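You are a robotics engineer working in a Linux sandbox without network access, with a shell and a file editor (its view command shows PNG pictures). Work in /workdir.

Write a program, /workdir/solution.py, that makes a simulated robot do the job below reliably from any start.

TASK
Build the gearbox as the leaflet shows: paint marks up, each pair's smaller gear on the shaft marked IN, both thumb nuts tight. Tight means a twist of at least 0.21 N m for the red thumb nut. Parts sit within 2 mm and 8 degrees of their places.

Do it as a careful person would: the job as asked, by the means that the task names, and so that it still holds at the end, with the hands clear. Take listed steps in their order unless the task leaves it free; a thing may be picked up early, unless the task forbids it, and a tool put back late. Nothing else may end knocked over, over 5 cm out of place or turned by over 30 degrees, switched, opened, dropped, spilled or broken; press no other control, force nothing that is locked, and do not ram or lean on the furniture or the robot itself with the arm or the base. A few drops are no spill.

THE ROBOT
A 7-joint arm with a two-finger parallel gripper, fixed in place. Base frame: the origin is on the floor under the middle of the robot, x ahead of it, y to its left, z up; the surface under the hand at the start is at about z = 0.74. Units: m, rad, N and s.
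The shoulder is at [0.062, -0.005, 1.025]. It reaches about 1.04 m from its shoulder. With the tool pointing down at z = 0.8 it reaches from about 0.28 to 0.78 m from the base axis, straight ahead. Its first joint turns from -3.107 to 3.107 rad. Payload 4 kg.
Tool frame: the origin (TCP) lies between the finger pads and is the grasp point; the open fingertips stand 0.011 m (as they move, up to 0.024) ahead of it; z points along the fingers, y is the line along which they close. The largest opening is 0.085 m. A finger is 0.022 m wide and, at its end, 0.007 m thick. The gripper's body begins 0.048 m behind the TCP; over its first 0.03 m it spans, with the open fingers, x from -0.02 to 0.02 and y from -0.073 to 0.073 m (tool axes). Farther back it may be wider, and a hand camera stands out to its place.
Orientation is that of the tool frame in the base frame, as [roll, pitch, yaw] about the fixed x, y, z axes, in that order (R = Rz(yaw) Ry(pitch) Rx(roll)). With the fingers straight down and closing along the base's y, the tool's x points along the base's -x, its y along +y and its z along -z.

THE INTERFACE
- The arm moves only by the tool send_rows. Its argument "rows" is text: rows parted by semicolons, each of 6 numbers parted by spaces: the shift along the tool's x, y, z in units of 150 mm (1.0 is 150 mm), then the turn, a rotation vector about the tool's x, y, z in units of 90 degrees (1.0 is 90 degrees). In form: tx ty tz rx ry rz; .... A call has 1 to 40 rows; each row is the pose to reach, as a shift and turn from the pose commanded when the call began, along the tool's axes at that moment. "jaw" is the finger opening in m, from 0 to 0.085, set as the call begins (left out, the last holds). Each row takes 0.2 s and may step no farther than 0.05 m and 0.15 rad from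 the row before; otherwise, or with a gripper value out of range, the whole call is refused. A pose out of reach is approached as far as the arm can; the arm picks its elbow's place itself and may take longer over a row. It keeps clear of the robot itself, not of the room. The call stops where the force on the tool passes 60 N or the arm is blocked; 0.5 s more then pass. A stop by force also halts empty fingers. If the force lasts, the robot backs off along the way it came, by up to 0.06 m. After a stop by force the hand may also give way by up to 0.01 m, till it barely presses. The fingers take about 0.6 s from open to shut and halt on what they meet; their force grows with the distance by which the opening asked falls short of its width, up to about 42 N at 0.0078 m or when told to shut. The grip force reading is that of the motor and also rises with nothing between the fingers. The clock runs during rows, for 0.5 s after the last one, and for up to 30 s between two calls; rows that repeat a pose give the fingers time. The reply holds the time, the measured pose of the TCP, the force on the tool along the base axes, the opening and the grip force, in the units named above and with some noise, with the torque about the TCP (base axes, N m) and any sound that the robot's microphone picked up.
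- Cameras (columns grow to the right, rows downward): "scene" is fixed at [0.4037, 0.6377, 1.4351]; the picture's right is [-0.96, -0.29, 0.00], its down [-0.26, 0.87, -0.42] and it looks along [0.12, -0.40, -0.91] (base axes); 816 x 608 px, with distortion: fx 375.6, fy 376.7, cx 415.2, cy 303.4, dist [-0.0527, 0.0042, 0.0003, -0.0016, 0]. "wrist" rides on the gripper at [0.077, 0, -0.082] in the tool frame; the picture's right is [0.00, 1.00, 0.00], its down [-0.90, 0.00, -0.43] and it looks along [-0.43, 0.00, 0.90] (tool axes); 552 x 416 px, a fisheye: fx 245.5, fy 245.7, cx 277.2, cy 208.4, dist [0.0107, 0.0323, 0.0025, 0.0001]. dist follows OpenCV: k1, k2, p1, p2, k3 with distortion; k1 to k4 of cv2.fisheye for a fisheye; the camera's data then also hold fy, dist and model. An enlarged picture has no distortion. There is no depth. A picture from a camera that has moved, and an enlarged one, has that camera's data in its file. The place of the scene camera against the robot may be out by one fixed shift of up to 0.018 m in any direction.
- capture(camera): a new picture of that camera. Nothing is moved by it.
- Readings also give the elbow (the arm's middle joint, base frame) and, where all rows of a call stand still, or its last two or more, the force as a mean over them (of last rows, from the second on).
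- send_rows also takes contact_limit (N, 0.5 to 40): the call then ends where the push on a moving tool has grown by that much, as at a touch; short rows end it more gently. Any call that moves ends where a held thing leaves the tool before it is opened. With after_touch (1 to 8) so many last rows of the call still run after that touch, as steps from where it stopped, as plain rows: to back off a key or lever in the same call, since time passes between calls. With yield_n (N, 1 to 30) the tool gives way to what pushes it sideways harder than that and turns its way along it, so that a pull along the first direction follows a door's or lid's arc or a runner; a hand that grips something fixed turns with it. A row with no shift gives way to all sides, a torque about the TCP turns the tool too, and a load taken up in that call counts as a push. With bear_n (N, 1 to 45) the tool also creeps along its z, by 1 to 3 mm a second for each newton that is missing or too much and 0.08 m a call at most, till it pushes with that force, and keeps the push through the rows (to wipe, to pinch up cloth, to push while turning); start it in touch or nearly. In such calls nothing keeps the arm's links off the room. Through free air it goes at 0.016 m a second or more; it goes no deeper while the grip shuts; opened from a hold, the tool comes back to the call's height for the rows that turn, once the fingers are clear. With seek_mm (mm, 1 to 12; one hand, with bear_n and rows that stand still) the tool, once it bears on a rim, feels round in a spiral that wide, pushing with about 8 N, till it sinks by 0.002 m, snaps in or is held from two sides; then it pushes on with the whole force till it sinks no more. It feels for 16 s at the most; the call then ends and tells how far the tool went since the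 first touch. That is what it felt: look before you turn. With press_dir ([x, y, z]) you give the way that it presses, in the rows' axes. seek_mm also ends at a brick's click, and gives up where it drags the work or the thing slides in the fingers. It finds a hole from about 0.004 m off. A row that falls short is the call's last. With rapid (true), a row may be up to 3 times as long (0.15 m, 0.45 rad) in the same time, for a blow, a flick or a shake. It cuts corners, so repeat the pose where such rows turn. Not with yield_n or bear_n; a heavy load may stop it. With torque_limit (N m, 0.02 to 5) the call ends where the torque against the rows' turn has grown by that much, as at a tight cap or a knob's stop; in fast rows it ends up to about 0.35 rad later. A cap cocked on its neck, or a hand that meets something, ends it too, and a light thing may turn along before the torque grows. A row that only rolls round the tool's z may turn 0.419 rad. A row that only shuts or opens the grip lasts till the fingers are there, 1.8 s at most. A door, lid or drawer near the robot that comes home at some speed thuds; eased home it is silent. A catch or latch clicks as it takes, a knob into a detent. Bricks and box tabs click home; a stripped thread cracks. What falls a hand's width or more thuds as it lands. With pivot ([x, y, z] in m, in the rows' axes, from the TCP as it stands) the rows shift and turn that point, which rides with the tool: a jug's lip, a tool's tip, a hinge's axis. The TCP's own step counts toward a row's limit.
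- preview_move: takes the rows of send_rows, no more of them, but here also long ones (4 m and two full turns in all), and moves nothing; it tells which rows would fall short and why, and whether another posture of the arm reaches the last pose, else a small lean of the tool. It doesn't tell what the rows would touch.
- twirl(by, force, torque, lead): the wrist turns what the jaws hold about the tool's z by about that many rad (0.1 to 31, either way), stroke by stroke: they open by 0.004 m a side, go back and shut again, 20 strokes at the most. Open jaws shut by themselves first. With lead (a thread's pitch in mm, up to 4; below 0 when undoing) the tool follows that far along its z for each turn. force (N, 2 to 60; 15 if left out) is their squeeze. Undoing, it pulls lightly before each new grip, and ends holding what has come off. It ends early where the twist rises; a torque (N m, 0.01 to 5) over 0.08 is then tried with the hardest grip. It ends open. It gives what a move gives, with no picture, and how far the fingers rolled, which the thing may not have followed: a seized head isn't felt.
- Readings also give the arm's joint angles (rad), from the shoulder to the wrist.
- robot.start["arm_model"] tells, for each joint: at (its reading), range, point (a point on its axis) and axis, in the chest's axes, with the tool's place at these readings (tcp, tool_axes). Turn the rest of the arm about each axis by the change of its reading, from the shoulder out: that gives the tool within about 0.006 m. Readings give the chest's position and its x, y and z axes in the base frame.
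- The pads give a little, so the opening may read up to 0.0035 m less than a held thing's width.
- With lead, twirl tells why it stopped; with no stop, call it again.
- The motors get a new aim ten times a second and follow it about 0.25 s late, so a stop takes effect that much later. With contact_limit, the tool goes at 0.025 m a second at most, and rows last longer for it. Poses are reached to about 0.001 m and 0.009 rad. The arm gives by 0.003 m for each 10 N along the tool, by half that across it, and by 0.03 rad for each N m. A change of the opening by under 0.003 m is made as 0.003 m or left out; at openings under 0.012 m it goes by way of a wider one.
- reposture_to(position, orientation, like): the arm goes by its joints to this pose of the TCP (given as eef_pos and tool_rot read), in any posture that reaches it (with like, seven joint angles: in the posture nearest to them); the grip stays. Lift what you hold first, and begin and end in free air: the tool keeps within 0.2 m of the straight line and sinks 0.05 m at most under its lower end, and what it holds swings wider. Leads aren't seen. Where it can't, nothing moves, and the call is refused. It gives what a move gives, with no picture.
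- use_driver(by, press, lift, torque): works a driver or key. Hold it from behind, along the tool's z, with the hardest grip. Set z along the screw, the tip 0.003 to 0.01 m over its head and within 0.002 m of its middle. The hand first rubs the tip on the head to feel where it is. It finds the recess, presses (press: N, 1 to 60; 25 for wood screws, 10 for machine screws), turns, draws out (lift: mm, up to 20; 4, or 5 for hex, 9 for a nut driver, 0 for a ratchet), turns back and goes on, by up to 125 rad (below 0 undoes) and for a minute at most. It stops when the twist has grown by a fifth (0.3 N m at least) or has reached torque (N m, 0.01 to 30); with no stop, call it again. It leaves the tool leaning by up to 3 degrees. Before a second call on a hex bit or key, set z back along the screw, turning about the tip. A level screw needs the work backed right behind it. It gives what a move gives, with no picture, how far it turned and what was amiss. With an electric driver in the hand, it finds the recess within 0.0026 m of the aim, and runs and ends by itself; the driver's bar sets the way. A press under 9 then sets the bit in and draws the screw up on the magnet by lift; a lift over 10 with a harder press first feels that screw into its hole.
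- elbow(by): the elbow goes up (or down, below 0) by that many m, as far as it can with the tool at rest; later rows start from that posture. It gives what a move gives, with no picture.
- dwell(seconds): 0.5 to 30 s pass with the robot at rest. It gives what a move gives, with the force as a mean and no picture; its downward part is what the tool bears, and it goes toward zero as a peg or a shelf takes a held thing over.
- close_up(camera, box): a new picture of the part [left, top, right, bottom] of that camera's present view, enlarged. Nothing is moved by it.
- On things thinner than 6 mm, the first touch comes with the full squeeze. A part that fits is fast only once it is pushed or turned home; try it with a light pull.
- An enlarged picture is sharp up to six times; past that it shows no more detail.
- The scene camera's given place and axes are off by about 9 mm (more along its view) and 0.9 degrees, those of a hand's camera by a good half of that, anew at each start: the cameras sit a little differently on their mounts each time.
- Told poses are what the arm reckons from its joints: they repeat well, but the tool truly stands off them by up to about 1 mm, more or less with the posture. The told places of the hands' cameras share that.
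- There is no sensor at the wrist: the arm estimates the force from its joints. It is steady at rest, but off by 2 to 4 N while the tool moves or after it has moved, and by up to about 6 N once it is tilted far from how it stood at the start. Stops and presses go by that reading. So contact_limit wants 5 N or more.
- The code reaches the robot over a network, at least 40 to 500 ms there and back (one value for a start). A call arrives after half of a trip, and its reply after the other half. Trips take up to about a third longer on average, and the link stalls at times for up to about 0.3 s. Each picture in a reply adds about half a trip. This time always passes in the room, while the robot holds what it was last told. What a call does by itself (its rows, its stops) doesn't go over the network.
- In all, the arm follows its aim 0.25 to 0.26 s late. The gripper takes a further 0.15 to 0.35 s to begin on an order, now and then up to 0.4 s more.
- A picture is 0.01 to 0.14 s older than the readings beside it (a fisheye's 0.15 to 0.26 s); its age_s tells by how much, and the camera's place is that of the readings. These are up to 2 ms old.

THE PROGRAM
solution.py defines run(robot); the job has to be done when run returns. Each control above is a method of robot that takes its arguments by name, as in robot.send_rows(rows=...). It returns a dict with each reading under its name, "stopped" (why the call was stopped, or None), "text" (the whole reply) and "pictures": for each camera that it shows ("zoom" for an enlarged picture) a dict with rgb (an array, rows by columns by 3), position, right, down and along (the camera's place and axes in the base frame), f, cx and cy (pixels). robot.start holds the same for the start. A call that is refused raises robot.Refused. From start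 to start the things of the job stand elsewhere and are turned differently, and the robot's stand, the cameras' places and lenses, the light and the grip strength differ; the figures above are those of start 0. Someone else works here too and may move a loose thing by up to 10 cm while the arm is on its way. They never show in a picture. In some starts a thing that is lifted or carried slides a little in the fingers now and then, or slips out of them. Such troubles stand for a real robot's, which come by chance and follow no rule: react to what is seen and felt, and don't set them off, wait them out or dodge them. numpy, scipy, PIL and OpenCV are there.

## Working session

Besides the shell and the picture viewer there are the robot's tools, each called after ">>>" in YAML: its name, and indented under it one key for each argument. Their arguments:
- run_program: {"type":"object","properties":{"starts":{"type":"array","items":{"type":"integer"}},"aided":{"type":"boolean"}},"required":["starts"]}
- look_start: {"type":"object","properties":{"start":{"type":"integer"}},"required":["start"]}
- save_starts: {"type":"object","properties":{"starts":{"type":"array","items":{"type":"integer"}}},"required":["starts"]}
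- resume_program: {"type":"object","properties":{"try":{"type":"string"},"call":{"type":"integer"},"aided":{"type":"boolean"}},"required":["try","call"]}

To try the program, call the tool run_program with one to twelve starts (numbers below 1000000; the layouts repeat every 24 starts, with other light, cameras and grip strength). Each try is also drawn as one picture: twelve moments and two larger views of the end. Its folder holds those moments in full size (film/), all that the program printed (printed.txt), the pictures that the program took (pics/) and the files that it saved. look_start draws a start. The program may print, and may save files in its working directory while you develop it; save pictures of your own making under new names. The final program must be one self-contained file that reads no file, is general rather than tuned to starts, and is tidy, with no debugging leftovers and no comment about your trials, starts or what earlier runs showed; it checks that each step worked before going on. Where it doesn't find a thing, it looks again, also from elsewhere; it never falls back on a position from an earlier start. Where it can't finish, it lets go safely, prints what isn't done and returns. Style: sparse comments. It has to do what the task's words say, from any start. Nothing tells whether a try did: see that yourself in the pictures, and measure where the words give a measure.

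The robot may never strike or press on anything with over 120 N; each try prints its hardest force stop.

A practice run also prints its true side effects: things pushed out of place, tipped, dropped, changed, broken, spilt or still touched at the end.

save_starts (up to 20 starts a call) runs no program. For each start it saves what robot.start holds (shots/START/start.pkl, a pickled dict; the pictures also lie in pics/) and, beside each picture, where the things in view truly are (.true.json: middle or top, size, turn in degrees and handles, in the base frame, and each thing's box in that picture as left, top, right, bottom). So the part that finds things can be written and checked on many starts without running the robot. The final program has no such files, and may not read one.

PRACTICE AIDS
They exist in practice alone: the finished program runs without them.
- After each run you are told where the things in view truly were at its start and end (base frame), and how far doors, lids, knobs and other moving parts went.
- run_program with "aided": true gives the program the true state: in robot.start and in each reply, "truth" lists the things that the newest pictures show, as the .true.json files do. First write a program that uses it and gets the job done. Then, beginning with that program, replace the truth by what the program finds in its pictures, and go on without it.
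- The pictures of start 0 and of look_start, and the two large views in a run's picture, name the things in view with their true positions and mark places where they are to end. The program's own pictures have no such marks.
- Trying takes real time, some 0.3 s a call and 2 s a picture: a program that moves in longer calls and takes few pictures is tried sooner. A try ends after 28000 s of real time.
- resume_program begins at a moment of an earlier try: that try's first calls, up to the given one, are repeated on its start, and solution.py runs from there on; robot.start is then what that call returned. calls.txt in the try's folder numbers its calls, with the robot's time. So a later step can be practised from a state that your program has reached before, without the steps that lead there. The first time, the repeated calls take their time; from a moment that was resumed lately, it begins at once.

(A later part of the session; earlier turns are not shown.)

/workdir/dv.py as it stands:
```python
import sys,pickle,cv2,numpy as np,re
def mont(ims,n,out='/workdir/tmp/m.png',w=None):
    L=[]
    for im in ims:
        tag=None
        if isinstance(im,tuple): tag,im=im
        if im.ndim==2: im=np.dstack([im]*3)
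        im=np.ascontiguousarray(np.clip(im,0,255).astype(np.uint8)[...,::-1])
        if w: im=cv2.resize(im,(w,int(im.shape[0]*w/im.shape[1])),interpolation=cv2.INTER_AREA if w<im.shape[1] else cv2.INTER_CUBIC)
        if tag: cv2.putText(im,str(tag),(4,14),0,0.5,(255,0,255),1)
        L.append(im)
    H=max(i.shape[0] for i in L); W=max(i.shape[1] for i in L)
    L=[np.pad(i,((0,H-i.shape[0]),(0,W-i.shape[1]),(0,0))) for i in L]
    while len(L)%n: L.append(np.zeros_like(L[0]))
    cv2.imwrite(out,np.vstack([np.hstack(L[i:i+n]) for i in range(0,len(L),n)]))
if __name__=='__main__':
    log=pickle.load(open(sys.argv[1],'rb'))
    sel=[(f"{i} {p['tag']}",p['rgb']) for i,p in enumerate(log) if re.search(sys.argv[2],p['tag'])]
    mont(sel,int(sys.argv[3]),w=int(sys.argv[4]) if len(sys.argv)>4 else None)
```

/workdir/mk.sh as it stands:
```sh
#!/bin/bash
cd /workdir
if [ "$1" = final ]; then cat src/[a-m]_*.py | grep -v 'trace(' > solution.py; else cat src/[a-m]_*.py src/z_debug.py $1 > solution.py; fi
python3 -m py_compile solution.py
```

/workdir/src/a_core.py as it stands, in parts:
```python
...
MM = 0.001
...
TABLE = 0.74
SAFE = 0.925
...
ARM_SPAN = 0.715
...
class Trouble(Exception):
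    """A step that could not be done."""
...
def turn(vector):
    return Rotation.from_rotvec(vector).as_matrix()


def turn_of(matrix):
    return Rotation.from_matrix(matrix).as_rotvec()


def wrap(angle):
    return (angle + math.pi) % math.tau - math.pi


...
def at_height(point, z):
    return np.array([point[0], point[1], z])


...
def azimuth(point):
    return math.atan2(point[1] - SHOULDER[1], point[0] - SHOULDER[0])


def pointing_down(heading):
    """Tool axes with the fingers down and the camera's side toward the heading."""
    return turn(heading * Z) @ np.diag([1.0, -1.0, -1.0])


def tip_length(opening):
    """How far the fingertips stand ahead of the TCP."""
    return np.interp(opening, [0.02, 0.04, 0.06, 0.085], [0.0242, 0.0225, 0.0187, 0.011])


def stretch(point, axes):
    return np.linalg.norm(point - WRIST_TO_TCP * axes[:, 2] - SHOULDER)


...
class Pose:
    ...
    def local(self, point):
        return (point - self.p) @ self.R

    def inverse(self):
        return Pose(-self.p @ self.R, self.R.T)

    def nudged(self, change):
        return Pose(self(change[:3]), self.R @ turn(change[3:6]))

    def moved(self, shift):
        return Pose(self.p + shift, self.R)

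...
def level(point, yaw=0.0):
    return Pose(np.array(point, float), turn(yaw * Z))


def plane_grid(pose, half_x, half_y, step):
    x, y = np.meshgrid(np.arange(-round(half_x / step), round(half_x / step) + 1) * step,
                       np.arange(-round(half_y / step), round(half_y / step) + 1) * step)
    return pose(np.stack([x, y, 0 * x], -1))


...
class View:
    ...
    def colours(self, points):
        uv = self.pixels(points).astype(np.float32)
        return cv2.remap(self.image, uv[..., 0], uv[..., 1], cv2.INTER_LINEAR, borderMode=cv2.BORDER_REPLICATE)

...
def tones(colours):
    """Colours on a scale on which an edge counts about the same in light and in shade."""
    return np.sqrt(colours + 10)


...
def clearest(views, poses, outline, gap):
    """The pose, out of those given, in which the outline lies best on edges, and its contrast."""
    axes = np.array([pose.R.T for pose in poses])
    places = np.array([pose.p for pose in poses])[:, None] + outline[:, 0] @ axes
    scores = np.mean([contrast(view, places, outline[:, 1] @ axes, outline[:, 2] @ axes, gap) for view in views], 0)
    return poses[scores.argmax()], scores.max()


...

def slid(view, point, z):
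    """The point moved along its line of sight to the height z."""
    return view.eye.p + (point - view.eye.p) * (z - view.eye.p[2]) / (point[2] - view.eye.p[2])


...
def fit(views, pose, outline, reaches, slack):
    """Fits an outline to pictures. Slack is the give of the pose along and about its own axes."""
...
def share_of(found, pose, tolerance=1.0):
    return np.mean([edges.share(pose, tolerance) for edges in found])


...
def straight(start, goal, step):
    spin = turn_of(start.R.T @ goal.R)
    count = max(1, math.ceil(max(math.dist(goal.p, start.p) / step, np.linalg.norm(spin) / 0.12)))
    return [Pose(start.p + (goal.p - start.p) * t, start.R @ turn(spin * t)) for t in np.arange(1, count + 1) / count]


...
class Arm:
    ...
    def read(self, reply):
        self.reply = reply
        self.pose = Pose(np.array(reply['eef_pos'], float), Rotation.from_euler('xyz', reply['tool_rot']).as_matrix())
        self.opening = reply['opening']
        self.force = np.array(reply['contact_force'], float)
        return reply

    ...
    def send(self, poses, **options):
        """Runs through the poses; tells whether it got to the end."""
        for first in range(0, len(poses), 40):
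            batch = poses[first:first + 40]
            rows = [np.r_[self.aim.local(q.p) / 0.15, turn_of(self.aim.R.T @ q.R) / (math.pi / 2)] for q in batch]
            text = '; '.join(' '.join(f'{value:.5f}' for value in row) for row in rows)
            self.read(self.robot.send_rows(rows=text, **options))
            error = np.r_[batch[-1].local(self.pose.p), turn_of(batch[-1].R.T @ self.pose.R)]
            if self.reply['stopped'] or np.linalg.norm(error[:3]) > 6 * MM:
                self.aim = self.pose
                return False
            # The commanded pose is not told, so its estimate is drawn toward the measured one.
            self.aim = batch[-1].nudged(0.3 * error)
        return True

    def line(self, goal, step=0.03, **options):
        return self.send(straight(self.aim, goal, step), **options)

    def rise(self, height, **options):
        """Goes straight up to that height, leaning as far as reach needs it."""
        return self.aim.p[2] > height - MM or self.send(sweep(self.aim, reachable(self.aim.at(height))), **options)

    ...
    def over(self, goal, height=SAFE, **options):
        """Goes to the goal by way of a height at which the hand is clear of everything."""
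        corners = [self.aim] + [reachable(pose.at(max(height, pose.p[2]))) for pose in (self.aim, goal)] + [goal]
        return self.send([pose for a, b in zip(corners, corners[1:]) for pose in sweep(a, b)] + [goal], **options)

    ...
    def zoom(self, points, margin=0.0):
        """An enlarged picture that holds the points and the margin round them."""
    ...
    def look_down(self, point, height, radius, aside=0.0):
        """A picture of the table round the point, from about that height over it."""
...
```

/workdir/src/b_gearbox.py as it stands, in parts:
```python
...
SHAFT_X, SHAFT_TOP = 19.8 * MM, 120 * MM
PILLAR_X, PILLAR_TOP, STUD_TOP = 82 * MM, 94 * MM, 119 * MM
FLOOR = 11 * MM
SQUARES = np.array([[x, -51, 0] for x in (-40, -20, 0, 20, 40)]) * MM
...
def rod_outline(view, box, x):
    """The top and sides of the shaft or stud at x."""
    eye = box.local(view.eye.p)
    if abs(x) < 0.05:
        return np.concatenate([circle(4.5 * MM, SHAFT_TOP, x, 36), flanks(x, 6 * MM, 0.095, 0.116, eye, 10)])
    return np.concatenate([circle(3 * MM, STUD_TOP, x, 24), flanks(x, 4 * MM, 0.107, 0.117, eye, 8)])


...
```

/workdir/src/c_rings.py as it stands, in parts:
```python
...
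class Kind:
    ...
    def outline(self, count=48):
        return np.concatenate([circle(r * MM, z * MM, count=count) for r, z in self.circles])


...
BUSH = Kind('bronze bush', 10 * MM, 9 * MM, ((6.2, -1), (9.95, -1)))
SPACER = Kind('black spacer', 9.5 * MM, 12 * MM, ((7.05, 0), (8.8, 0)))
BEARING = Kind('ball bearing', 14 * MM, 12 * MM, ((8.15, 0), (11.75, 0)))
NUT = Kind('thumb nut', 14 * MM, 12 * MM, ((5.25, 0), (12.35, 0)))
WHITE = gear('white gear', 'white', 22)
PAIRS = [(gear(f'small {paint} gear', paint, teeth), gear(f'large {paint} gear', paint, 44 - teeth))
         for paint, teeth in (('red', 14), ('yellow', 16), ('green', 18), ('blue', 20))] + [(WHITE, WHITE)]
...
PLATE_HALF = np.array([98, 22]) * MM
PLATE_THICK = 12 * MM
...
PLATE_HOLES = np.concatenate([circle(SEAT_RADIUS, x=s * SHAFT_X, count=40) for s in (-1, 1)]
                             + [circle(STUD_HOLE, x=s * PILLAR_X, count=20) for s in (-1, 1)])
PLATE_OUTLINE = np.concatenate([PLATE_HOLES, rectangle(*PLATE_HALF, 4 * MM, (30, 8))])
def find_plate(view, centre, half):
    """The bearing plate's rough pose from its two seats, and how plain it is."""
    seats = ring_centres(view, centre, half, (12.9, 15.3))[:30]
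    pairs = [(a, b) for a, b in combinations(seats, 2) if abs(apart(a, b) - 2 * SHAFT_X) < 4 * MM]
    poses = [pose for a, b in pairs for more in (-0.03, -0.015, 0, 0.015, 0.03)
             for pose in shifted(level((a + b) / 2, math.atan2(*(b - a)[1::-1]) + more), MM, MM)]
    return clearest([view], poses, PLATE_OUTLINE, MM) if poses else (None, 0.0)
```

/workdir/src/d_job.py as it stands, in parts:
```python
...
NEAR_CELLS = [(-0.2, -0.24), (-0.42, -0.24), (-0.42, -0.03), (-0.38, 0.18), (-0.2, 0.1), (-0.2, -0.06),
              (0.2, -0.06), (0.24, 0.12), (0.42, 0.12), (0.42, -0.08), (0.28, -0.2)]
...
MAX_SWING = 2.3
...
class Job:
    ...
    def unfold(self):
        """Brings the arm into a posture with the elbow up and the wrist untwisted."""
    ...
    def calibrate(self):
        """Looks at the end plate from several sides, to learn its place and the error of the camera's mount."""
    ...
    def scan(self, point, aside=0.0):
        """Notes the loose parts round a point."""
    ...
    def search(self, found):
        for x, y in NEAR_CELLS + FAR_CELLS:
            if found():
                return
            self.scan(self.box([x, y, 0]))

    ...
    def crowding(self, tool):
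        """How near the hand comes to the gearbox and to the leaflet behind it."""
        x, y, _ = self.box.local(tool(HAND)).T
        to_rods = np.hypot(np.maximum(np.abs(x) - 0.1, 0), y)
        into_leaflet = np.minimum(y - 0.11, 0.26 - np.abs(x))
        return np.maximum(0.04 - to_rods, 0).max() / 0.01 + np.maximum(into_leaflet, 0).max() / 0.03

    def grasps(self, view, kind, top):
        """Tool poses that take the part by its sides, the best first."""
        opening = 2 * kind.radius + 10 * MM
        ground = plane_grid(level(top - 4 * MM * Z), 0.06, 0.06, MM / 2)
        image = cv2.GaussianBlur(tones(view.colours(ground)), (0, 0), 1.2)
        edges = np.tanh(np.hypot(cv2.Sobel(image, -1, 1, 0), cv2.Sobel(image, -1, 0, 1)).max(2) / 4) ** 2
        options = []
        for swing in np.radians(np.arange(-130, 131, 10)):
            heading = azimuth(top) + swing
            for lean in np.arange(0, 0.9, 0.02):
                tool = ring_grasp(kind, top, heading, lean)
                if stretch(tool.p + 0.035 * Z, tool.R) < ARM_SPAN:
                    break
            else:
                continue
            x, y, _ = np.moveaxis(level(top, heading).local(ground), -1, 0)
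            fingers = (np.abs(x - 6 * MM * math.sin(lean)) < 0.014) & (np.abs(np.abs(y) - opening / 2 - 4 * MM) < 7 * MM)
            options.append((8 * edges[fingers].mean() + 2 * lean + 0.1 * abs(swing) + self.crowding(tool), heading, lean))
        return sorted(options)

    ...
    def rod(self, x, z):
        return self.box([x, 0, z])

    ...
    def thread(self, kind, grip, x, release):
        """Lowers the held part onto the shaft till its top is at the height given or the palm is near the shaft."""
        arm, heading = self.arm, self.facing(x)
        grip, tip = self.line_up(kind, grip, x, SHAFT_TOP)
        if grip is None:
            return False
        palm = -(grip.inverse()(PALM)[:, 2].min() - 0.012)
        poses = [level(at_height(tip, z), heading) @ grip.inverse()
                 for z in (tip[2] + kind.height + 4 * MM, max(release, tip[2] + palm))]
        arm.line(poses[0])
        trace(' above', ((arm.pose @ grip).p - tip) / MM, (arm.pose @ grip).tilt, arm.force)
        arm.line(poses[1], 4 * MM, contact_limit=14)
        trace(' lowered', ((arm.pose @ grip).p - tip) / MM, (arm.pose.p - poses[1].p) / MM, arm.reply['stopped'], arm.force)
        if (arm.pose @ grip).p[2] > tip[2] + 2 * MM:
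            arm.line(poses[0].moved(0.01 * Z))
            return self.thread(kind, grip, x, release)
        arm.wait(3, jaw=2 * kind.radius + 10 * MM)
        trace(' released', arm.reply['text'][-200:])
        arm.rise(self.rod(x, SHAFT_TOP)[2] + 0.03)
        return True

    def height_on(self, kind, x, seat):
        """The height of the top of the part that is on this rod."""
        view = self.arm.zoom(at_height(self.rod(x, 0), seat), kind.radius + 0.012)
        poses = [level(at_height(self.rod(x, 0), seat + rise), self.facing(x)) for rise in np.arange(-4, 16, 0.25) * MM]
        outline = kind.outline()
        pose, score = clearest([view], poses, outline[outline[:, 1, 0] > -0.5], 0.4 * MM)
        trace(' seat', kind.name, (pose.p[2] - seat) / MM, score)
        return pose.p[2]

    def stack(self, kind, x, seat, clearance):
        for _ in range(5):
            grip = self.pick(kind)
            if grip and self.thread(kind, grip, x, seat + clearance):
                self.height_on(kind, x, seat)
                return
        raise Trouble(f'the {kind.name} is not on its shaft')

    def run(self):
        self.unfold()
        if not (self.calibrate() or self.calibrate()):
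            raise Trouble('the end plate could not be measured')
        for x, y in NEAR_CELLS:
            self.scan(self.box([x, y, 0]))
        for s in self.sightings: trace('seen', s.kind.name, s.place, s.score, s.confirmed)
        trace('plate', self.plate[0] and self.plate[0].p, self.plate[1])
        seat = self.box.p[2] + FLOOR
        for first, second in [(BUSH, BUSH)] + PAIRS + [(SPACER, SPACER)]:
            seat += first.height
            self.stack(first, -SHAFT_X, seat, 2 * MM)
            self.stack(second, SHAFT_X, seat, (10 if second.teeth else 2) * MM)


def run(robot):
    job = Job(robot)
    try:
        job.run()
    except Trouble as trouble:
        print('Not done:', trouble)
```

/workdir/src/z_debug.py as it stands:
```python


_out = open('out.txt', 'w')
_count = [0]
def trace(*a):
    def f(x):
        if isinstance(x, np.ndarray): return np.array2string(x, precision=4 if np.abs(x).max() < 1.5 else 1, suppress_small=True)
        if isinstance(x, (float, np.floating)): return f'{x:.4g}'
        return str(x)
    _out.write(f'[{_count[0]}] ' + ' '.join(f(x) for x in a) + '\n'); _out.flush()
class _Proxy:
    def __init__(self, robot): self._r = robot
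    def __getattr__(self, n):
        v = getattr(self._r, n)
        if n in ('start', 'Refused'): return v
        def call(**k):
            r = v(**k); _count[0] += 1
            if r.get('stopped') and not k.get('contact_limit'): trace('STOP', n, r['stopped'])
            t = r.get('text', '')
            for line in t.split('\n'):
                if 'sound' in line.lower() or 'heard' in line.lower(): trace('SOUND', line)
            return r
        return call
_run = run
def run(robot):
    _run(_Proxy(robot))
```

```bash
cd /workdir && cut -c1-150 runs/011_start0/out.txt | grep -v 'released\|carried\|seen' | head -150
```

```text
[5] squares 0.6887
[17] mount [ 0.0016  0.0013 -0.0053  0.0064 -0.0013 -0.0048] [0.5431 0.2961 0.7528] -49.62 0.002955 0.3909 6
[39] plate [0.7747 0.1288 0.764 ] 0.9821
[41] grasp bronze bush [0.7051 0.0309 0.751 ] 0.06873 0 0
[43]  fit [0.7052 0.0316 0.753 ] [ 0.0235  0.0108 -0.    ] 0.8125
[45]  down True [-0.6317  0.1785 -0.0307] None [0.9 0.8 1.8]
[46]  shut 0.0201 41.9 [-0.6  0.6  0.1]
[48]  held [ 1.7  0.  -1.9] [-0.0006 -0.0035  0.    ] 0.8438 rod [-0.2422  0.5231  0.    ] 0.8214
[49]  above [-0.4 -0.9 12.9] 0.004218 [0.7 0.1 0.6]
[50]  lowered [  0.6  -0.4 -50.8] [ 0.5268 -0.4014  0.3443] None [3.1 1.3 1.5]
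elbow: [0.2889, 0.205, 1.312]
joints allow a turn about the tool's z of: [2.269, -5.061]
chest position: [-0.0001, 0.0001, 1.0247]
chest axes: [[1.0, 0.0, 0.0], [0.0, 1.0, 0.0], [0.0, 0.0, 1.0]]
[53]  seat bronze bush 13.25 0.104
[55] grasp bronze bush [0.5968 0.0671 0.751 ] 0.06669 0 0
[57]  fit [0.5966 0.0671 0.7542] [ 0.0001 -0.0057 -0.    ] 0.7708
[59]  down True [-0.5253  0.2677  0.1875] None [0.8 1.6 1.1]
[60]  shut 0.0195 41.8 [1.5 0.8 0.8]
[62]  held [ 1.3995  0.0846 -0.859 ] [-0.     -0.0031 -0.    ] 0.8333 rod [-0.368   0.6856  0.    ] 0.6964
[63]  above [ 0.5 -0.2 13.3] 0.001354 [ 0.8 -0.2  1. ]
[64]  lowered [  1.    0.  -52.3] [1.0088 0.0779 0.0344] None [-1.9  1.7  0. ]
elbow: [0.304, 0.1922, 1.309]
joints allow a turn about the tool's z of: [2.269, -5.061]
chest position: [-0.0001, 0.0001, 1.0247]
chest axes: [[1.0, 0.0, 0.0], [0.0, 1.0, 0.0], [0.0, 0.0, 1.0]]
[67]  seat bronze bush -0.25 0.7805
[69] grasp small red gear [0.2378 0.3181 0.754 ] 0.1056 0 0
[71]  fit [0.2378 0.3178 0.752 ] [ 0.0139 -0.0137  0.    ] 0.8021
[73]  down True [-0.2903 -0.4934  0.2819] None [-1.2  1.9  0.1]
[74]  shut 0.0279 42.1 [-0.9  1.6  0.4]
[76]  held [ 0.9254  0.088  -1.1491] [ 0.0002 -0.0422  0.    ] 0.7708 rod [-0.5079  0.6108  0.    ] 0.8036
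[77]  above [-0.6  0.1 15.8] 0.002885 [-0.8  1.4 -0.9]
[78]  lowered [  0.6  -0.4 -47.9] [ 0.6051 -0.3741 -0.2742] None [-0.8  1.9 -0.3]
elbow: [0.293, 0.199, 1.3131]
joints allow a turn about the tool's z of: [2.269, -5.061]
chest position: [-0.0001, 0.0001, 1.0247]
chest axes: [[1.0, 0.0, 0.0], [0.0, 1.0, 0.0], [0.0, 0.0, 1.0]]
[81]  seat small red gear 2 0.3665
[83] grasp large red gear [0.3161 0.5977 0.754 ] 0.1537 -10 0
[85]  fit [0.3161 0.5976 0.7573] [-0.0206  0.0181 -0.    ] 0.8611
[87]  down True [-0.4193  0.0334 -0.1575] None [0.5 0.6 0.3]
[88]  shut 0.0567 41.9 [0.3 2.2 0.3]
[90]  held [1.4317 0.1046 0.0247] [-0.001   0.0133  0.    ] 0.9167 rod [-0.1584  0.586   0.    ] 0.6429
[91]  above [ 0.   0.2 14.9] 0.001225 [-0.8  1.9 -1.8]
[92]  lowered [  0.2  -0.4 -45. ] [ 0.2153 -0.3793 -0.4141] None [ 2.3  1.6 -1.6]
elbow: [0.302, 0.192, 1.3109]
joints allow a turn about the tool's z of: [2.269, -5.061]
chest position: [-0.0001, 0.0001, 1.0247]
chest axes: [[1.0, 0.0, 0.0], [0.0, 1.0, 0.0], [0.0, 0.0, 1.0]]
[95]  seat large red gear -0.75 0.7925
[97] grasp small yellow gear [0.1072 0.5062 0.754 ] 0.1779 60 0
[99]  fit [0.1071 0.5067 0.7528] [-0.002   0.0827  0.0001] 0.6979
[101]  down True [ 0.0876 -0.8276  0.0873] None [-0.1  0.8  0.7]
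[102]  shut 0.0316 41.7 [0.6 0.4 1.2]
[104]  held [-0.3261 -0.0191  0.9526] [-0.0003 -0.0003 -0.    ] 0.8125 rod [0.1431 0.2147 0.    ] 0.8571
[105]  above [ 0.1  0.6 16.5] 0.001724 [-0.4  0.  -1.2]
[106]  lowered [ -0.1   0.9 -50.1] [-0.1422  0.812   0.2223] None [0.4 3.1 0.3]
elbow: [0.2879, 0.2001, 1.3161]
joints allow a turn about the tool's z of: [2.269, -5.061]
chest position: [-0.0001, 0.0001, 1.0247]
chest axes: [[1.0, 0.0, 0.0], [0.0, 1.0, 0.0], [0.0, 0.0, 1.0]]
[109]  seat small yellow gear 2.25 0.5229
[111] grasp large yellow gear [0.3738 0.4021 0.754 ] 0.123 0 0
[113]  fit [0.3739 0.4023 0.7564] [-0.0245  0.0299  0.0001] 0.7778
[115]  down True [ 0.0473 -0.041  -0.1797] None [ 0.3 -0.1 -0.1]
[116]  shut 0.0533 41.9 [ 0.2  0.5 -0.3]
[118]  held [ 1.6  0.1 -0.9] [-0.0002  0.0037 -0.    ] 0.9444 rod [-0.7243  0.2436  0.    ] 0.6607
[119]  above [ 0.4  0.8 15.7] 0.00568 [-0.9  0.4 -1.7]
[120]  lowered [  1.1  -0.1 -43.9] [ 1.0873 -0.0711  0.6232] None [ 4.7 -1.4 -0.3]
elbow: [0.304, 0.1881, 1.3121]
joints allow a turn about the tool's z of: [2.269, -5.061]
chest position: [-0.0001, 0.0001, 1.0247]
chest axes: [[1.0, 0.0, 0.0], [0.0, 1.0, 0.0], [0.0, 0.0, 1.0]]
[123]  seat large yellow gear 2.5 0.8515
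[125] grasp small green gear [0.3243 0.3391 0.754 ] 0.1011 0 0
[127]  fit [0.3244 0.3388 0.7571] [ 0.04    0.0534 -0.001 ] 0.6875
[129]  down True [-0.307  -0.5727  0.1305] None [1.7 0.  0. ]
[130]  shut 0.0353 42.1 [-0.4 -1.7  0.4]
[132]  held [0.973  0.0623 0.5542] [-0.0004  0.0222 -0.    ] 0.9062 rod [-0.4395  0.4493  0.    ] 0.7679
[133]  above [-0.   0.8 17. ] 0.001298 [-0.6  1.  -1.3]
[134]  lowered [  0.2   0.2 -49.1] [ 0.1887  0.2045 -0.2142] None [-1.1  0.3  0.3]
elbow: [0.2849, 0.205, 1.315]
joints allow a turn about the tool's z of: [2.269, -5.236]
chest position: [-0.0001, 0.0001, 1.0247]
chest axes: [[1.0, 0.0, 0.0], [0.0, 1.0, 0.0], [0.0, 0.0, 1.0]]
[137]  seat small green gear 5.25 0.4195
[141] grasp large green gear [0.2477 0.5212 0.754 ] 0.09838 0 0
[143]  fit [0.2481 0.5211 0.7564] [-0.0319  0.0318  0.0001] 0.7014
[145]  down True [ 0.0734  0.1376 -0.0633] None [0.4 1.3 0.2]
[146]  shut 0.0496 41.7 [-0.1 -1.5  0.8]
[148]  held [ 1.7  0.  -1.1] [-0.0004  0.0033  0.    ] 0.9375 rod [-0.6408  0.8039  0.    ] 0.6429
[149]  above [ 0.  -0.7 15.4] 0.002482 [ 0.8  1.4 -1.3]
[150]  lowered [  0.4  -0.6 -45. ] [ 0.4362 -0.5648 -0.1508] None [ 4.  -0.6 -0.8]
elbow: [0.3001, 0.196, 1.309]
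joints allow a turn about the tool's z of: [2.269, -5.061]
chest position: [-0.0001, 0.0001, 1.0247]
chest axes: [[1.0, 0.0, 0.0], [0.0, 1.0, 0.0], [0.0, 0.0, 1.0]]
[153]  seat large green gear 0 0.514
[155] grasp small blue gear [0.2727 0.3847 0.754 ] 0.07284 0 0
[157]  fit [0.2727 0.3848 0.7565] [ 0.0028  0.0452 -0.    ] 0.7604
[159]  down True [-0.298  -0.2179 -0.5171] None [0.7 1.  0.2]
[160]  shut 0.0387 41.4 [0.4 0.3 0.3]
[162]  held [0.2979 0.0299 0.2727] [-0.0002  0.0257  0.    ] 0.9167 rod [-0.3835  0.1567  0.    ] 0.8214
[163]  above [ 0.4  0.7 15.5] 0.006806 [ 0.8 -0.9  1. ]
[164]  lowered [  0.4   0.5 -47.6] [0.3376 0.4845 0.4271] None [-1.3  3.6  0.6]
elbow: [0.2789, 0.214, 1.3139]
joints allow a turn about the tool's z of: [2.269, -5.061]
chest position: [-0.0001, 0.0001, 1.0247]
chest axes: [[1.0, 0.0, 0.0], [0.0, 1.0, 0.0], [0.0, 0.0, 1.0]]
[167]  seat small blue gear 1 0.6993
[169] grasp large blue gear [0.3841 0.6327 0.754 ] 0.1798 0 0.02
[171]  fit [0.3838 0.6329 0.7525] [-0.0331  0.0096  0.    ] 0.7569
[173]  down True [-0.0799 -0.6114 -0.3732] None [-0.4  0.  -0.1]
[174]  shut 0.0459 42 [-0.2 -0.4 -0.1]
[176]  held [ 1.0104  0.0061 -0.0925] [-0.0001  0.0242 -0.    ] 0.8958 rod [-0.7283  0.5873  0.    ] 0.7143
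[177]  above [ 0.1 -0.1 15.6] 0.001224 [-1.  -0.2 -2.7]
[178]  lowered [  0.3  -0.1 -42.1] [ 0.2784 -0.0788 -0.1378] None [-0.8  1.2 -1.4]
elbow: [0.2949, 0.1958, 1.3141]
joints allow a turn about the tool's z of: [2.269, -5.061]
chest position: [-0.0001, 0.0001, 1.0247]
chest axes: [[1.0, 0.0, 0.0], [0.0, 1.0, 0.0], [0.0, 0.0, 1.0]]
[181]  seat large blue gear 2.75 0.4533
[183] grasp white gear [0.3107 0.4657 0.754 ] 0.1339 0 0
[185]  fit [0.3102 0.4657 0.7561] [-0.0113 -0.0001  0.    ] 0.7292
[187]  down True [ 0.4759 -0.43   -0.5368] None [-1.7  0.9  0.7]
[188]  shut 0.0425 41.4 [ 0.2  0.8 -0.5]
[190]  held [0.8338 0.0478 0.0054] [ 0.0001  0.0033 -0.    ] 0.8125 rod [-0.798   0.5198  0.    ] 0.75
[191]  above [ 0.1  0.2 16.1] 0.002302 [0.3 0.5 0.2]
[192]  lowered [ -0.    0.3 -37.6] [0.0087 0.3052 0.3989] None [ 0.4  0.9 -0.8]
elbow: [0.286, 0.2, 1.318]
joints allow a turn about the tool's z of: [2.269, -5.061]
chest position: [-0.0001, 0.0001, 1.0247]
chest axes: [[1.0, 0.0, 0.0], [0.0, 1.0, 0.0], [0.0, 0.0, 1.0]]
[195]  seat white gear 0.5 0.797
[197] grasp white gear [0.5012 0.5058 0.754 ] 1.727 20 0
[199]  fit [0.5015 0.5053 0.7524] [0.017  0.0041 0.    ] 0.6667
[201]  down True [-0.0233  0.1704  0.0568] None [-1.4  0.2  0.5]
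[202]  shut 0.0425 41.9 [-1.2  0.1  0. ]
[204]  held [-0.2016  0.0429  0.5266] [-0.0005  0.0028  0.    ] 0.8333 rod [-0.6378  0.9566  0.    ] 0.7321
[205]  above [-0.2 -0.1 15.5] 0.005424 [0.7 1.2 0.6]
[206]  lowered [ -0.1   0.  -30.4] [-0.1214 -0.0225 -0.4197] None [-0.5  2.3  0.4]
elbow: [0.302, 0.179, 1.3188]
joints allow a turn about the tool's z of: [2.269, -5.061]
chest position: [-0.0001, 0.0001, 1.0247]
chest axes: [[1.0, 0.0, 0.0], [0.0, 1.0, 0.0], [0.0, 0.0, 1.0]]
[209]  seat white gear 1.75 0.6483
[211] grasp black spacer [ 0.7812 -0.0286  0.754 ] 0.2156 -20 0.06
[213]  fit [ 0.7813 -0.0287  0.7577] [ 0.0059 -0.0192  0.    ] 0.8333
[215]  down True [ 0.2245  0.3638 -0.0283] None [-0.4  1.1  0. ]
```

View /workdir/runs/011_start0/film.png

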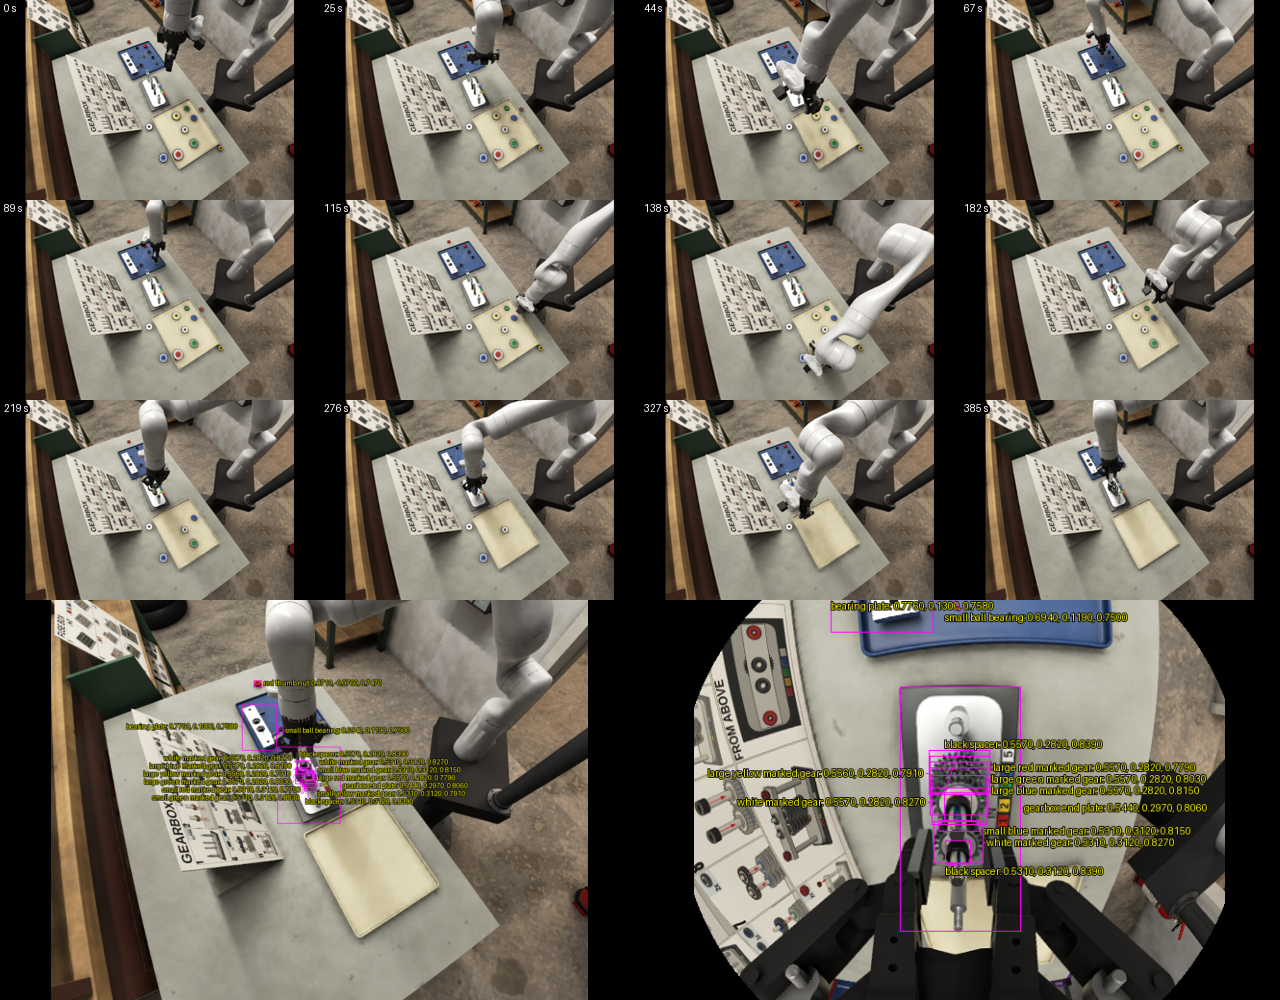

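```bash
cd /workdir
python3 - <<'E'
s=open('/workdir/src/c_rings.py').read()
s=s.replace("NUT = Kind('thumb nut', 14 * MM, 12 * MM","NUT = Kind('thumb nut', 14 * MM, 14 * MM")
s+='''

def plate_grasp(plate, along, lean, roll):
    """The tool's pose with the fingers beside the plate and their lowest corner just over its underside."""
    axes = plate.R @ turn(roll * X) @ pointing_down(0) @ turn(lean * Y)
    corner = plate([along - 0.011 * math.cos(lean), 0, 2 * MM - PLATE_THICK + 0.01 * abs(roll)])
    return Pose(corner - axes @ [-0.011, 0, tip_length(2 * PLATE_HALF[1])], axes)
'''
open('/workdir/src/c_rings.py','w').write(s)
s=open('/workdir/src/b_gearbox.py').read()
s=s.replace('FLOOR = 11 * MM','FLOOR = 11.5 * MM')
open('/workdir/src/b_gearbox.py','w').write(s)
s=open('/workdir/src/a_core.py').read()
s=s.replace('''def slid(view''','''def edge_map(view, ground):
    """Between 0 and 1 for each point of a grid of half millimetres: how plain an edge lies there."""
    image = cv2.GaussianBlur(tones(view.colours(ground)), (0, 0), 1.2)
    return np.tanh(np.hypot(cv2.Sobel(image, -1, 1, 0), cv2.Sobel(image, -1, 0, 1)).max(2) / 4) ** 2


def slid(view''')
open('/workdir/src/a_core.py','w').write(s)
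s=open('/workdir/src/d_job.py').read()
s=s.replace('''        image = cv2.GaussianBlur(tones(view.colours(ground)), (0, 0), 1.2)
        edges = np.tanh(np.hypot(cv2.Sobel(image, -1, 1, 0), cv2.Sobel(image, -1, 0, 1)).max(2) / 4) ** 2
''','''        edges = edge_map(view, ground)
''')
s=s.replace("        trace(' released', arm.reply['text'][-200:])\n","")
s=s.replace('''        arm.rise(self.rod(x, SHAFT_TOP)[2] + 0.03)
        return True
''','''        return True
''')
s=s.replace('''        view = self.arm.zoom(at_height(self.rod(x, 0), seat), kind.radius + 0.012)
''','''        self.arm.over(Pose(self.box([x + 0.025, 0.055, SHAFT_TOP + 0.045]), pointing_down(self.box.yaw)), SAFE - 0.01)
        view = self.arm.zoom(at_height(self.rod(x, 0), seat), kind.radius + 0.012)
''')
s=s.replace("outline[outline[:, 1, 0] > -0.5]","outline[outline[:, 1] @ [0.87, 0.5, 0] > -0.6]")
a=s.index('    def run(self):')
s=s[:a]+'''    # ------------------------------------------------------------ the bearing plate

    def locate_plate(self):
        for _ in range(4):
            self.search(lambda: self.plate[0] is not None)
            if self.plate[0] is None:
                break
            place, self.plate = self.plate[0].p, (None, 0.0)
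            views = [self.arm.look_down(place, 0.32, 0.115, aside) for aside in (-0.07, 0.07)]
            plate, score = find_plate(views[1], place, 0.05)
            if score > 0.45:
                poses = [level(slid(views[1], plate.p, z), plate.yaw) for z in TABLE + np.arange(10, 40) * MM]
                plate, _ = clearest(views, poses, PLATE_HOLES[:80], MM)
                plate, found = fit(views, plate, PLATE_OUTLINE, (4 * MM, 3 * MM, 2 * MM, MM), (0.02, 0.02, 0.02, 0.3, 0.3, 0.3))
                trace('plate', plate.p, turn_of(level(plate.p, plate.yaw).R.T @ plate.R), math.degrees(plate.yaw), score, share_of(found, plate))
                if share_of(found, plate) > 0.5:
                    self.plate = (plate, score)
                    return plate, views[1]
            self.scan(place)
        raise Trouble('the bearing plate was not found')

    def plate_grasps(self, view, plate):
        ground = plane_grid(plate.moved(-6 * MM * Z), 0.08, 0.05, MM / 2)
        edges, (x, y, _) = edge_map(view, ground), np.moveaxis(plate.local(ground), -1, 0)
        options = []
        for end in (plate, plate.nudged([0, 0, 0, 0, 0, math.pi])):
            swing = abs(wrap(end.yaw - azimuth(end.p)))
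            for along in np.arange(-50, 51, 10) * MM if swing < MAX_SWING else []:
                middle = plate.local(end(along * X))[0]
                clutter = edges[(np.abs(x - middle) < 0.014) & (np.abs(np.abs(y) - 0.033) < 7 * MM)].mean()
                for lean, roll in product(np.arange(0, 0.8, 0.05), np.arange(-0.45, 0.46, 0.05)):
                    tool = plate_grasp(end, along, lean, roll)
                    if stretch(tool.p + 0.035 * Z, tool.R) < ARM_SPAN:
                        cost = 3 * clutter + 30 * abs(along) + lean + 5 * abs(roll) + 0.1 * swing + self.crowding(tool)
                        options.append((cost, end, (along, lean, roll)))
        return sorted(options, key=lambda option: option[0])

    def pick_plate(self):
        arm = self.arm
        plate, view = self.locate_plate()
        options = self.plate_grasps(view, plate)
        if not options:
            raise Trouble('the bearing plate is out of reach')
        cost, plate, (along, lean, roll) = options[0]
        trace('plate grasp', cost, along, lean, roll)
        tool = plate_grasp(plate, along, lean, roll)
        arm.over(tool.moved(0.035 * Z), jaw=0.056)
        view = arm.zoom(plate([[-0.035, 0, 0], [0.09, 0, 0]]), 0.02)
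        plate, found = fit([view], plate, PLATE_OUTLINE, (2 * MM, MM), (0.01, 0.01, 0.0003, 0.001, 0.001, 0.05))
        trace(' refit', plate.p, share_of(found, plate))
        if share_of(found, plate) < 0.35:
            return None
        tool = plate_grasp(plate, along, lean, roll)
        arm.line(tool.moved(0.018 * Z))
        down = arm.line(tool, 4 * MM, contact_limit=8) or arm.pose.p[2] < tool.p[2] + 3 * MM
        trace(' down', down, (arm.pose.p - tool.p) / MM, arm.reply['stopped'], arm.force)
        if not down:
            return None
        arm.wait(jaw=0.0)
        trace(' shut', arm.opening, arm.force)
        if abs(arm.opening + MM - 2 * PLATE_HALF[1]) > 4 * MM:
            arm.wait(jaw=0.056)
            return None
        self.plate = (None, 0.0)
        grip = arm.pose.inverse() @ plate
        return Pose(grip.p * [1, 0, 1], turn(-lean * Y) @ pointing_down(0))

    def fit_plate(self, grip):
        arm = self.arm
        seat = PILLAR_TOP + PLATE_THICK
        wait = level(self.box([0, -0.036, SHAFT_TOP + PLATE_THICK + 0.015]), self.box.yaw)
        arm.over(wait @ grip.inverse(), SAFE + 0.02)
        trace(' carried', arm.opening, arm.reply['stopped'], arm.force)
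        if abs(arm.opening + MM - 2 * PLATE_HALF[1]) > 4 * MM:
            return False
        view = arm.zoom([wait([-0.035, 0, 0]), wait([0.09, 0, 0]), self.rod(-SHAFT_X, SHAFT_TOP), self.rod(PILLAR_X, STUD_TOP)], 0.015)
        guess = view.tool @ grip
        poses = [guess.nudged([x, 0, z, 0, pitch, 0]) for x in np.arange(-8, 8.1, 0.8) * MM for z in (-2 * MM, 0, 2 * MM)
                 for pitch in np.arange(-0.2, 0.21, 0.02)]
        plate, score = clearest([view], poses, PLATE_OUTLINE[::2], 0.8 * MM)
        plate, found = fit([view], plate, PLATE_OUTLINE, (2 * MM, MM, 0.7 * MM), (0.01, 0.01, 0.002, 0.005, 0.05, 0.05))
        box, rods = fit([view], self.box, lambda v, b: np.concatenate([rod_outline(v, b, x) for x in (-SHAFT_X, SHAFT_X, PILLAR_X)]),
                        (2 * MM, 1.2 * MM), (0.01, 0.01, 0, 0, 0, 0.002))
        new = view.tool.inverse() @ plate
        trace(' held', (new.p - grip.p) / MM, turn_of(grip.R.T @ new.R), score, share_of(found, plate), 'rods', self.box.local(box.p) / MM, box.yaw - self.box.yaw, share_of(rods, box))
        grip = new
        home = level(box([0, 0, seat]), box.yaw)
        above = home.moved((SHAFT_TOP - PILLAR_TOP + 4 * MM) * Z) @ grip.inverse()
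        arm.send(straight(arm.aim, above.moved(8 * MM * Z), 0.02) + [above])
        trace(' above', home.local((arm.pose @ grip).p) / MM, turn_of(home.R.T @ (arm.pose @ grip).R), arm.force)
        arm.line(home.moved(-2 * MM * Z) @ grip.inverse(), 3 * MM, contact_limit=12)
        trace(' lowered', home.local((arm.pose @ grip).p) / MM, turn_of(home.R.T @ (arm.pose @ grip).R), arm.reply['stopped'], arm.force)
        arm.wait(2, jaw=0.056)
        self.arm.over(Pose(self.box([0.0, 0.04, SHAFT_TOP + 0.1]), pointing_down(self.box.yaw + 1.3)))
        view = arm.zoom(home([[-0.1, 0, 0], [0.1, 0, 0]]), 0.02)
        plate, found = fit([view], home, PLATE_OUTLINE, (2 * MM, MM), (0.01, 0.01, 0.01, 0.05, 0.05, 0.05))
        trace(' plate seat', home.local(plate.p) / MM, turn_of(home.R.T @ plate.R), share_of(found, plate))
        return True

    def mount_plate(self):
        for _ in range(5):
            grip = self.pick_plate()
            if grip and self.fit_plate(grip):
                return
        raise Trouble('the bearing plate is not on its pillars')

    def survey(self):
        for x, y in NEAR_CELLS:
            self.scan(self.box([x, y, 0]))
        for s in self.sightings: trace('seen', s.kind.name, s.place, s.score, s.confirmed)
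        trace('plate', self.plate[0] and self.plate[0].p, self.plate[1])

    def run(self):
        self.unfold()
        if not (self.calibrate() or self.calibrate()):
            raise Trouble('the end plate could not be measured')
        self.survey()
        seat = self.box.p[2] + FLOOR
        for first, second in [(BUSH, BUSH)] + PAIRS + [(SPACER, SPACER)]:
            seat += first.height
            self.stack(first, -SHAFT_X, seat, 2 * MM)
            self.stack(second, SHAFT_X, seat, (10 if second.teeth else 2) * MM)
        self.mount_plate()


'''+s[s.index('def run(robot):'):]
open('/workdir/src/d_job.py','w').write(s)
E
cat > src/t_h.py <<'E'

def _run(robot):
    job = Job(robot); arm = job.arm
    arm.mount = np.array([0.0016, 0.0013, -0.0053, 0.0064, -0.0013, -0.0048]); job.box = level([0.5431, 0.2961, 0.7528], math.radians(-49.62))
    for x, y in NEAR_CELLS[6:10]: job.scan(job.box([x, y, 0]))
    job.mount_plate()
    top = job.box.p[2] + PILLAR_TOP + PLATE_THICK
    for x in (-SHAFT_X, SHAFT_X):
        job.stack(BEARING, x, top + 0.004, 0.009)
E
./mk.sh src/t_h.py; tail -3 runs/011_start0/calls.txt | cut -c1-200
```

```text
235 384.2 s send_rows
236 385.1 s send_rows
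237 385.2 s close_up
```

>>> resume_program:
  try: "011_start0"
  call: 237

```text
start 0: the program crashed; ended at 385 s after 0 calls; force stops 0; side effects: none; picture: runs/012_start0/film.png
truly, at the start (base frame, m): gearbox end plate middle [0.544, 0.297, 0.806], turned -50.0 degrees; bronze bush middle [0.597, 0.067, 0.748], turned -45.0 degrees; bronze bush middle [0.706, 0.032, 0.748], turned -135.0 degrees; small red marked gear middle [0.239, 0.319, 0.746], turned 107.0 degrees; large red marked gear middle [0.317, 0.598, 0.75], turned -127.0 degrees; small yellow marked gear middle [0.107, 0.508, 0.746], turned 72.0 degrees; large yellow marked gear middle [0.375, 0.403, 0.75], turned -45.0 degrees; small green marked gear middle [0.325, 0.34, 0.75], turned -45.0 degrees; large green marked gear middle [0.249, 0.522, 0.75], turned 8.0 degrees; small blue marked gear middle [0.273, 0.385, 0.75], turned 123.0 degrees; large blue marked gear middle [0.384, 0.634, 0.746], turned -139.0 degrees; white marked gear middle [0.311, 0.467, 0.75], turned -45.0 degrees; white marked gear middle [0.502, 0.506, 0.746], turned -30.0 degrees; black spacer middle [0.64, 0.025, 0.75], turned -45.0 degrees; black spacer middle [0.782, -0.028, 0.75], turned 149.0 degrees; bearing plate middle [0.776, 0.13, 0.758], turned -44.0 degrees
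truly, at the end (base frame, m): gearbox end plate middle [0.544, 0.297, 0.806], turned -50.0 degrees; small red marked gear middle [0.531, 0.312, 0.779], turned 3.0 degrees; large red marked gear middle [0.557, 0.282, 0.779], turned 126.0 degrees; small yellow marked gear middle [0.531, 0.312, 0.791], turned -138.0 degrees; large yellow marked gear middle [0.556, 0.282, 0.791], turned -149.0 degrees; small green marked gear middle [0.531, 0.312, 0.803], turned -150.0 degrees; large green marked gear middle [0.557, 0.282, 0.803], turned -108.0 degrees; small blue marked gear middle [0.531, 0.312, 0.815], turned 13.0 degrees; large blue marked gear middle [0.557, 0.282, 0.815], turned 118.0 degrees; white marked gear middle [0.531, 0.312, 0.827], turned -156.0 degrees; white marked gear middle [0.557, 0.282, 0.827], turned -148.0 degrees; black spacer middle [0.557, 0.282, 0.839], turned -91.0 degrees; black spacer middle [0.531, 0.312, 0.839], turned 115.0 degrees; bearing plate middle [0.776, 0.13, 0.758], turned -44.0 degrees; small ball bearing middle [0.694, 0.119, 0.75], turned 141.0 degrees; red thumb nut middle [0.871, -0.076, 0.747], turned 4.0 degrees
Traceback (most recent call last):
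  File "solution.py", line 1036, in run
    _run(_Proxy(robot))
    ~~~~^^^^^^^^^^^^^^^
  File "solution.py", line 1039, in _run
    job = Job(robot); arm = job.arm
  File "solution.py", line 652, in __init__
    self.arm = Arm(robot)
               ~~~^^^^^^^
  File "solution.py", line 310, in __init__
    self.lens = robot.start['pictures']['wrist']
                ~~~~~~~~~~~~~~~~~~~~~~~^^^^^^^^^
KeyError: 'wrist'
```

```bash
cd /workdir && python3 - <<'E'
s=open('src/z_debug.py').read()
s=s.replace("    def __init__(self, robot): self._r = robot\n","""    def __init__(self, robot):
        self._r = robot
        self.start = robot.start
        if 'wrist' not in robot.start.get('pictures', {}) or 'eef_pos' not in robot.start:
            self.start = dict(robot.dwell(seconds=0.5)); self.start['pictures'] = robot.capture(camera='wrist')['pictures']; _count[0] += 2
""")
open('src/z_debug.py','w').write(s)
E
./mk.sh src/t_h.py
```

```text
(no output)
```

>>> resume_program:
  try: "011_start0"
  call: 237

```text
start 0: the program ran to its end; ended at 464 s after 54 calls; force stops 0; side effects: none; picture: runs/013_start0/film.png
truly, at the start (base frame, m): gearbox end plate middle [0.544, 0.297, 0.806], turned -50.0 degrees; bronze bush middle [0.597, 0.067, 0.748], turned -45.0 degrees; bronze bush middle [0.706, 0.032, 0.748], turned -135.0 degrees; small red marked gear middle [0.239, 0.319, 0.746], turned 107.0 degrees; large red marked gear middle [0.317, 0.598, 0.75], turned -127.0 degrees; small yellow marked gear middle [0.107, 0.508, 0.746], turned 72.0 degrees; large yellow marked gear middle [0.375, 0.403, 0.75], turned -45.0 degrees; small green marked gear middle [0.325, 0.34, 0.75], turned -45.0 degrees; large green marked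 gear middle [0.249, 0.522, 0.75], turned 8.0 degrees; small blue marked gear middle [0.273, 0.385, 0.75], turned 123.0 degrees; large blue marked gear middle [0.384, 0.634, 0.746], turned -139.0 degrees; white marked gear middle [0.311, 0.467, 0.75], turned -45.0 degrees; white marked gear middle [0.502, 0.506, 0.746], turned -30.0 degrees; black spacer middle [0.64, 0.025, 0.75], turned -45.0 degrees; black spacer middle [0.782, -0.028, 0.75], turned 149.0 degrees; bearing plate middle [0.776, 0.13, 0.758], turned -44.0 degrees
truly, at the end (base frame, m): gearbox end plate middle [0.544, 0.297, 0.806], turned -50.0 degrees; small red marked gear middle [0.531, 0.312, 0.779], turned 3.0 degrees; large red marked gear middle [0.557, 0.282, 0.779], turned 126.0 degrees; small yellow marked gear middle [0.531, 0.312, 0.791], turned -138.0 degrees; large yellow marked gear middle [0.556, 0.282, 0.791], turned -149.0 degrees; large green marked gear middle [0.557, 0.282, 0.803], turned -108.0 degrees; large blue marked gear middle [0.557, 0.282, 0.815], turned 118.0 degrees; white marked gear middle [0.557, 0.282, 0.827], turned -148.0 degrees; bearing plate middle [0.544, 0.297, 0.852], turned -49.0 degrees; small ball bearing middle [0.531, 0.312, 0.862], turned -94.0 degrees; small ball bearing middle [0.557, 0.282, 0.862], turned 84.0 degrees; red thumb nut middle [0.726, -0.061, 0.751], turned -45.0 degrees; gearbox leaflet middle [0.755, 0.456, 0.873], turned -43.0 degrees; blue gearbox tray middle [0.718, 0.06, 0.747], turned -45.0 degrees; cream gear tray middle [0.311, 0.467, 0.747], turned -45.0 degrees
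```

```bash
cd /workdir && cut -c1-190 runs/013_start0/out.txt; ls runs/013_start0/pics | grep png | tr '\n' ' '
```

```text
[14] plate [0.7748 0.1289 0.7648] [ 0.0013  0.0002 -0.    ] -44.31 0.9863 0.9592
[14] plate grasp 1.144 0 0.1 -1.11e-16
[16]  refit [0.7753 0.1298 0.7661] 0.75
[18]  down True [ 0.1679  0.2056 -0.3514] None [-0.4 -0.3  0.3]
[19]  shut 0.044 [0.  0.  1.1]
[20]  carried 0.044 None [-0.5  0.5 -2.2]
[21]  held [ 0.0522 -0.0551  1.0193] [-0.0012 -0.0045 -0.0011] 0.6079 0.75 rods [-0.1052  0.4443  0.    ] -0.000335 0.5855
[22]  above [-0.6 -0.6 29.1] [-0.0006 -0.0005  0.0014] [-0.7 -0.4 -2.1]
[23]  lowered [-0.0712  0.0586  0.312 ] [-0.0006 -0.0005  0.0014] None [-2.4  0.9  3.8]
[26]  plate seat [-0.3675 -0.8165  0.5952] [-0.0031 -0.0035  0.0016] 0.75
[28] grasp ball bearing [ 0.6813 -0.0177  0.754 ] 0.0678 0 0
[30]  fit [ 0.6813 -0.0179  0.7554] [ 0.0002  0.0117 -0.    ] 0.75
[32]  down True [0.3306 0.1612 0.2601] None [0.3 0.9 1.1]
[33]  shut 0.0273 41.6 [1.  0.8 1.2]
[34]  carried 0.0273 None
[35]  held [ 1.085  -0.0384 -0.9338] [0.0002 0.0014 0.    ] 0.7917 rod [-0.1609  0.4748  0.    ] 0.4107
[36]  above [ 0.1  0.3 15.6] 0.001024 [ 0.2  1.4 -1.6]
[37]  lowered [ 0.4106  0.2695 -1.2496] [ 0.3826  0.2556 -0.2503] None [1.4 2.9 0. ]
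[40]  seat ball bearing 6.25 0.5181
[42] grasp ball bearing [0.693 0.118 0.754] 0.078 0 0
[44]  fit [0.6931 0.1185 0.7555] [-0.0018  0.0128  0.    ] 0.7708
[46]  down True [-0.0769 -0.2805 -0.5742] None [-0.1  0.2  0.2]
[47]  shut 0.0273 42.1 [-0.6 -0.5  0.2]
[48]  carried 0.0273 None
[49]  held [ 1.3404  0.0438 -0.842 ] [ 0.0009  0.0007 -0.    ] 0.75 rod [-0.7632  0.3672  0.    ] 0.3214
[50]  above [ 0.2  0.3 15.9] 0.003909 [ 0.3  1.2 -0.8]
[51]  lowered [ 0.8804 -0.0462 -1.4065] [ 0.8756 -0.0942 -0.4024] None [ 1.1  1.4 -1.3]
[54]  seat ball bearing 5.5 0.3968
277_zoom.png 279_wrist.png 281_zoom.png 283_zoom.png 285_zoom.png 287_zoom.png 289_zoom.png 291_zoom.png 294_zoom.png 299_zoom.png 304_zoom.png 306_zoom.png 309_zoom.png 314_zoom.png 319_zoom.png 321_zoom.png 323_zoom.png 329_zoom.png 334_zoom.png 
```

```bash
cd /workdir && cat > pv.py <<'E'
import sys,cv2,glob
from dv import mont
d=sys.argv[1]; n=int(sys.argv[2]); w=int(sys.argv[3])
fs=sorted(glob.glob(f'/workdir/runs/{d}/pics/*.png'),key=lambda f:int(f.split('/')[-1].split('_')[0]))
sel=[]
for a in sys.argv[4:]:
    if ':' in a: sel+=eval(f'fs[{a}]')
    else: sel+=[f for f in fs if int(f.split('/')[-1].split('_')[0])==int(a)]
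mont([(f.split('/')[-1][:-4],cv2.imread(f)[...,::-1]) for f in sel],n,w=w)
E
python3 pv.py 013_start0 4 440 289 294 299 304 314 319 329 334
```

```text
(no output)
```

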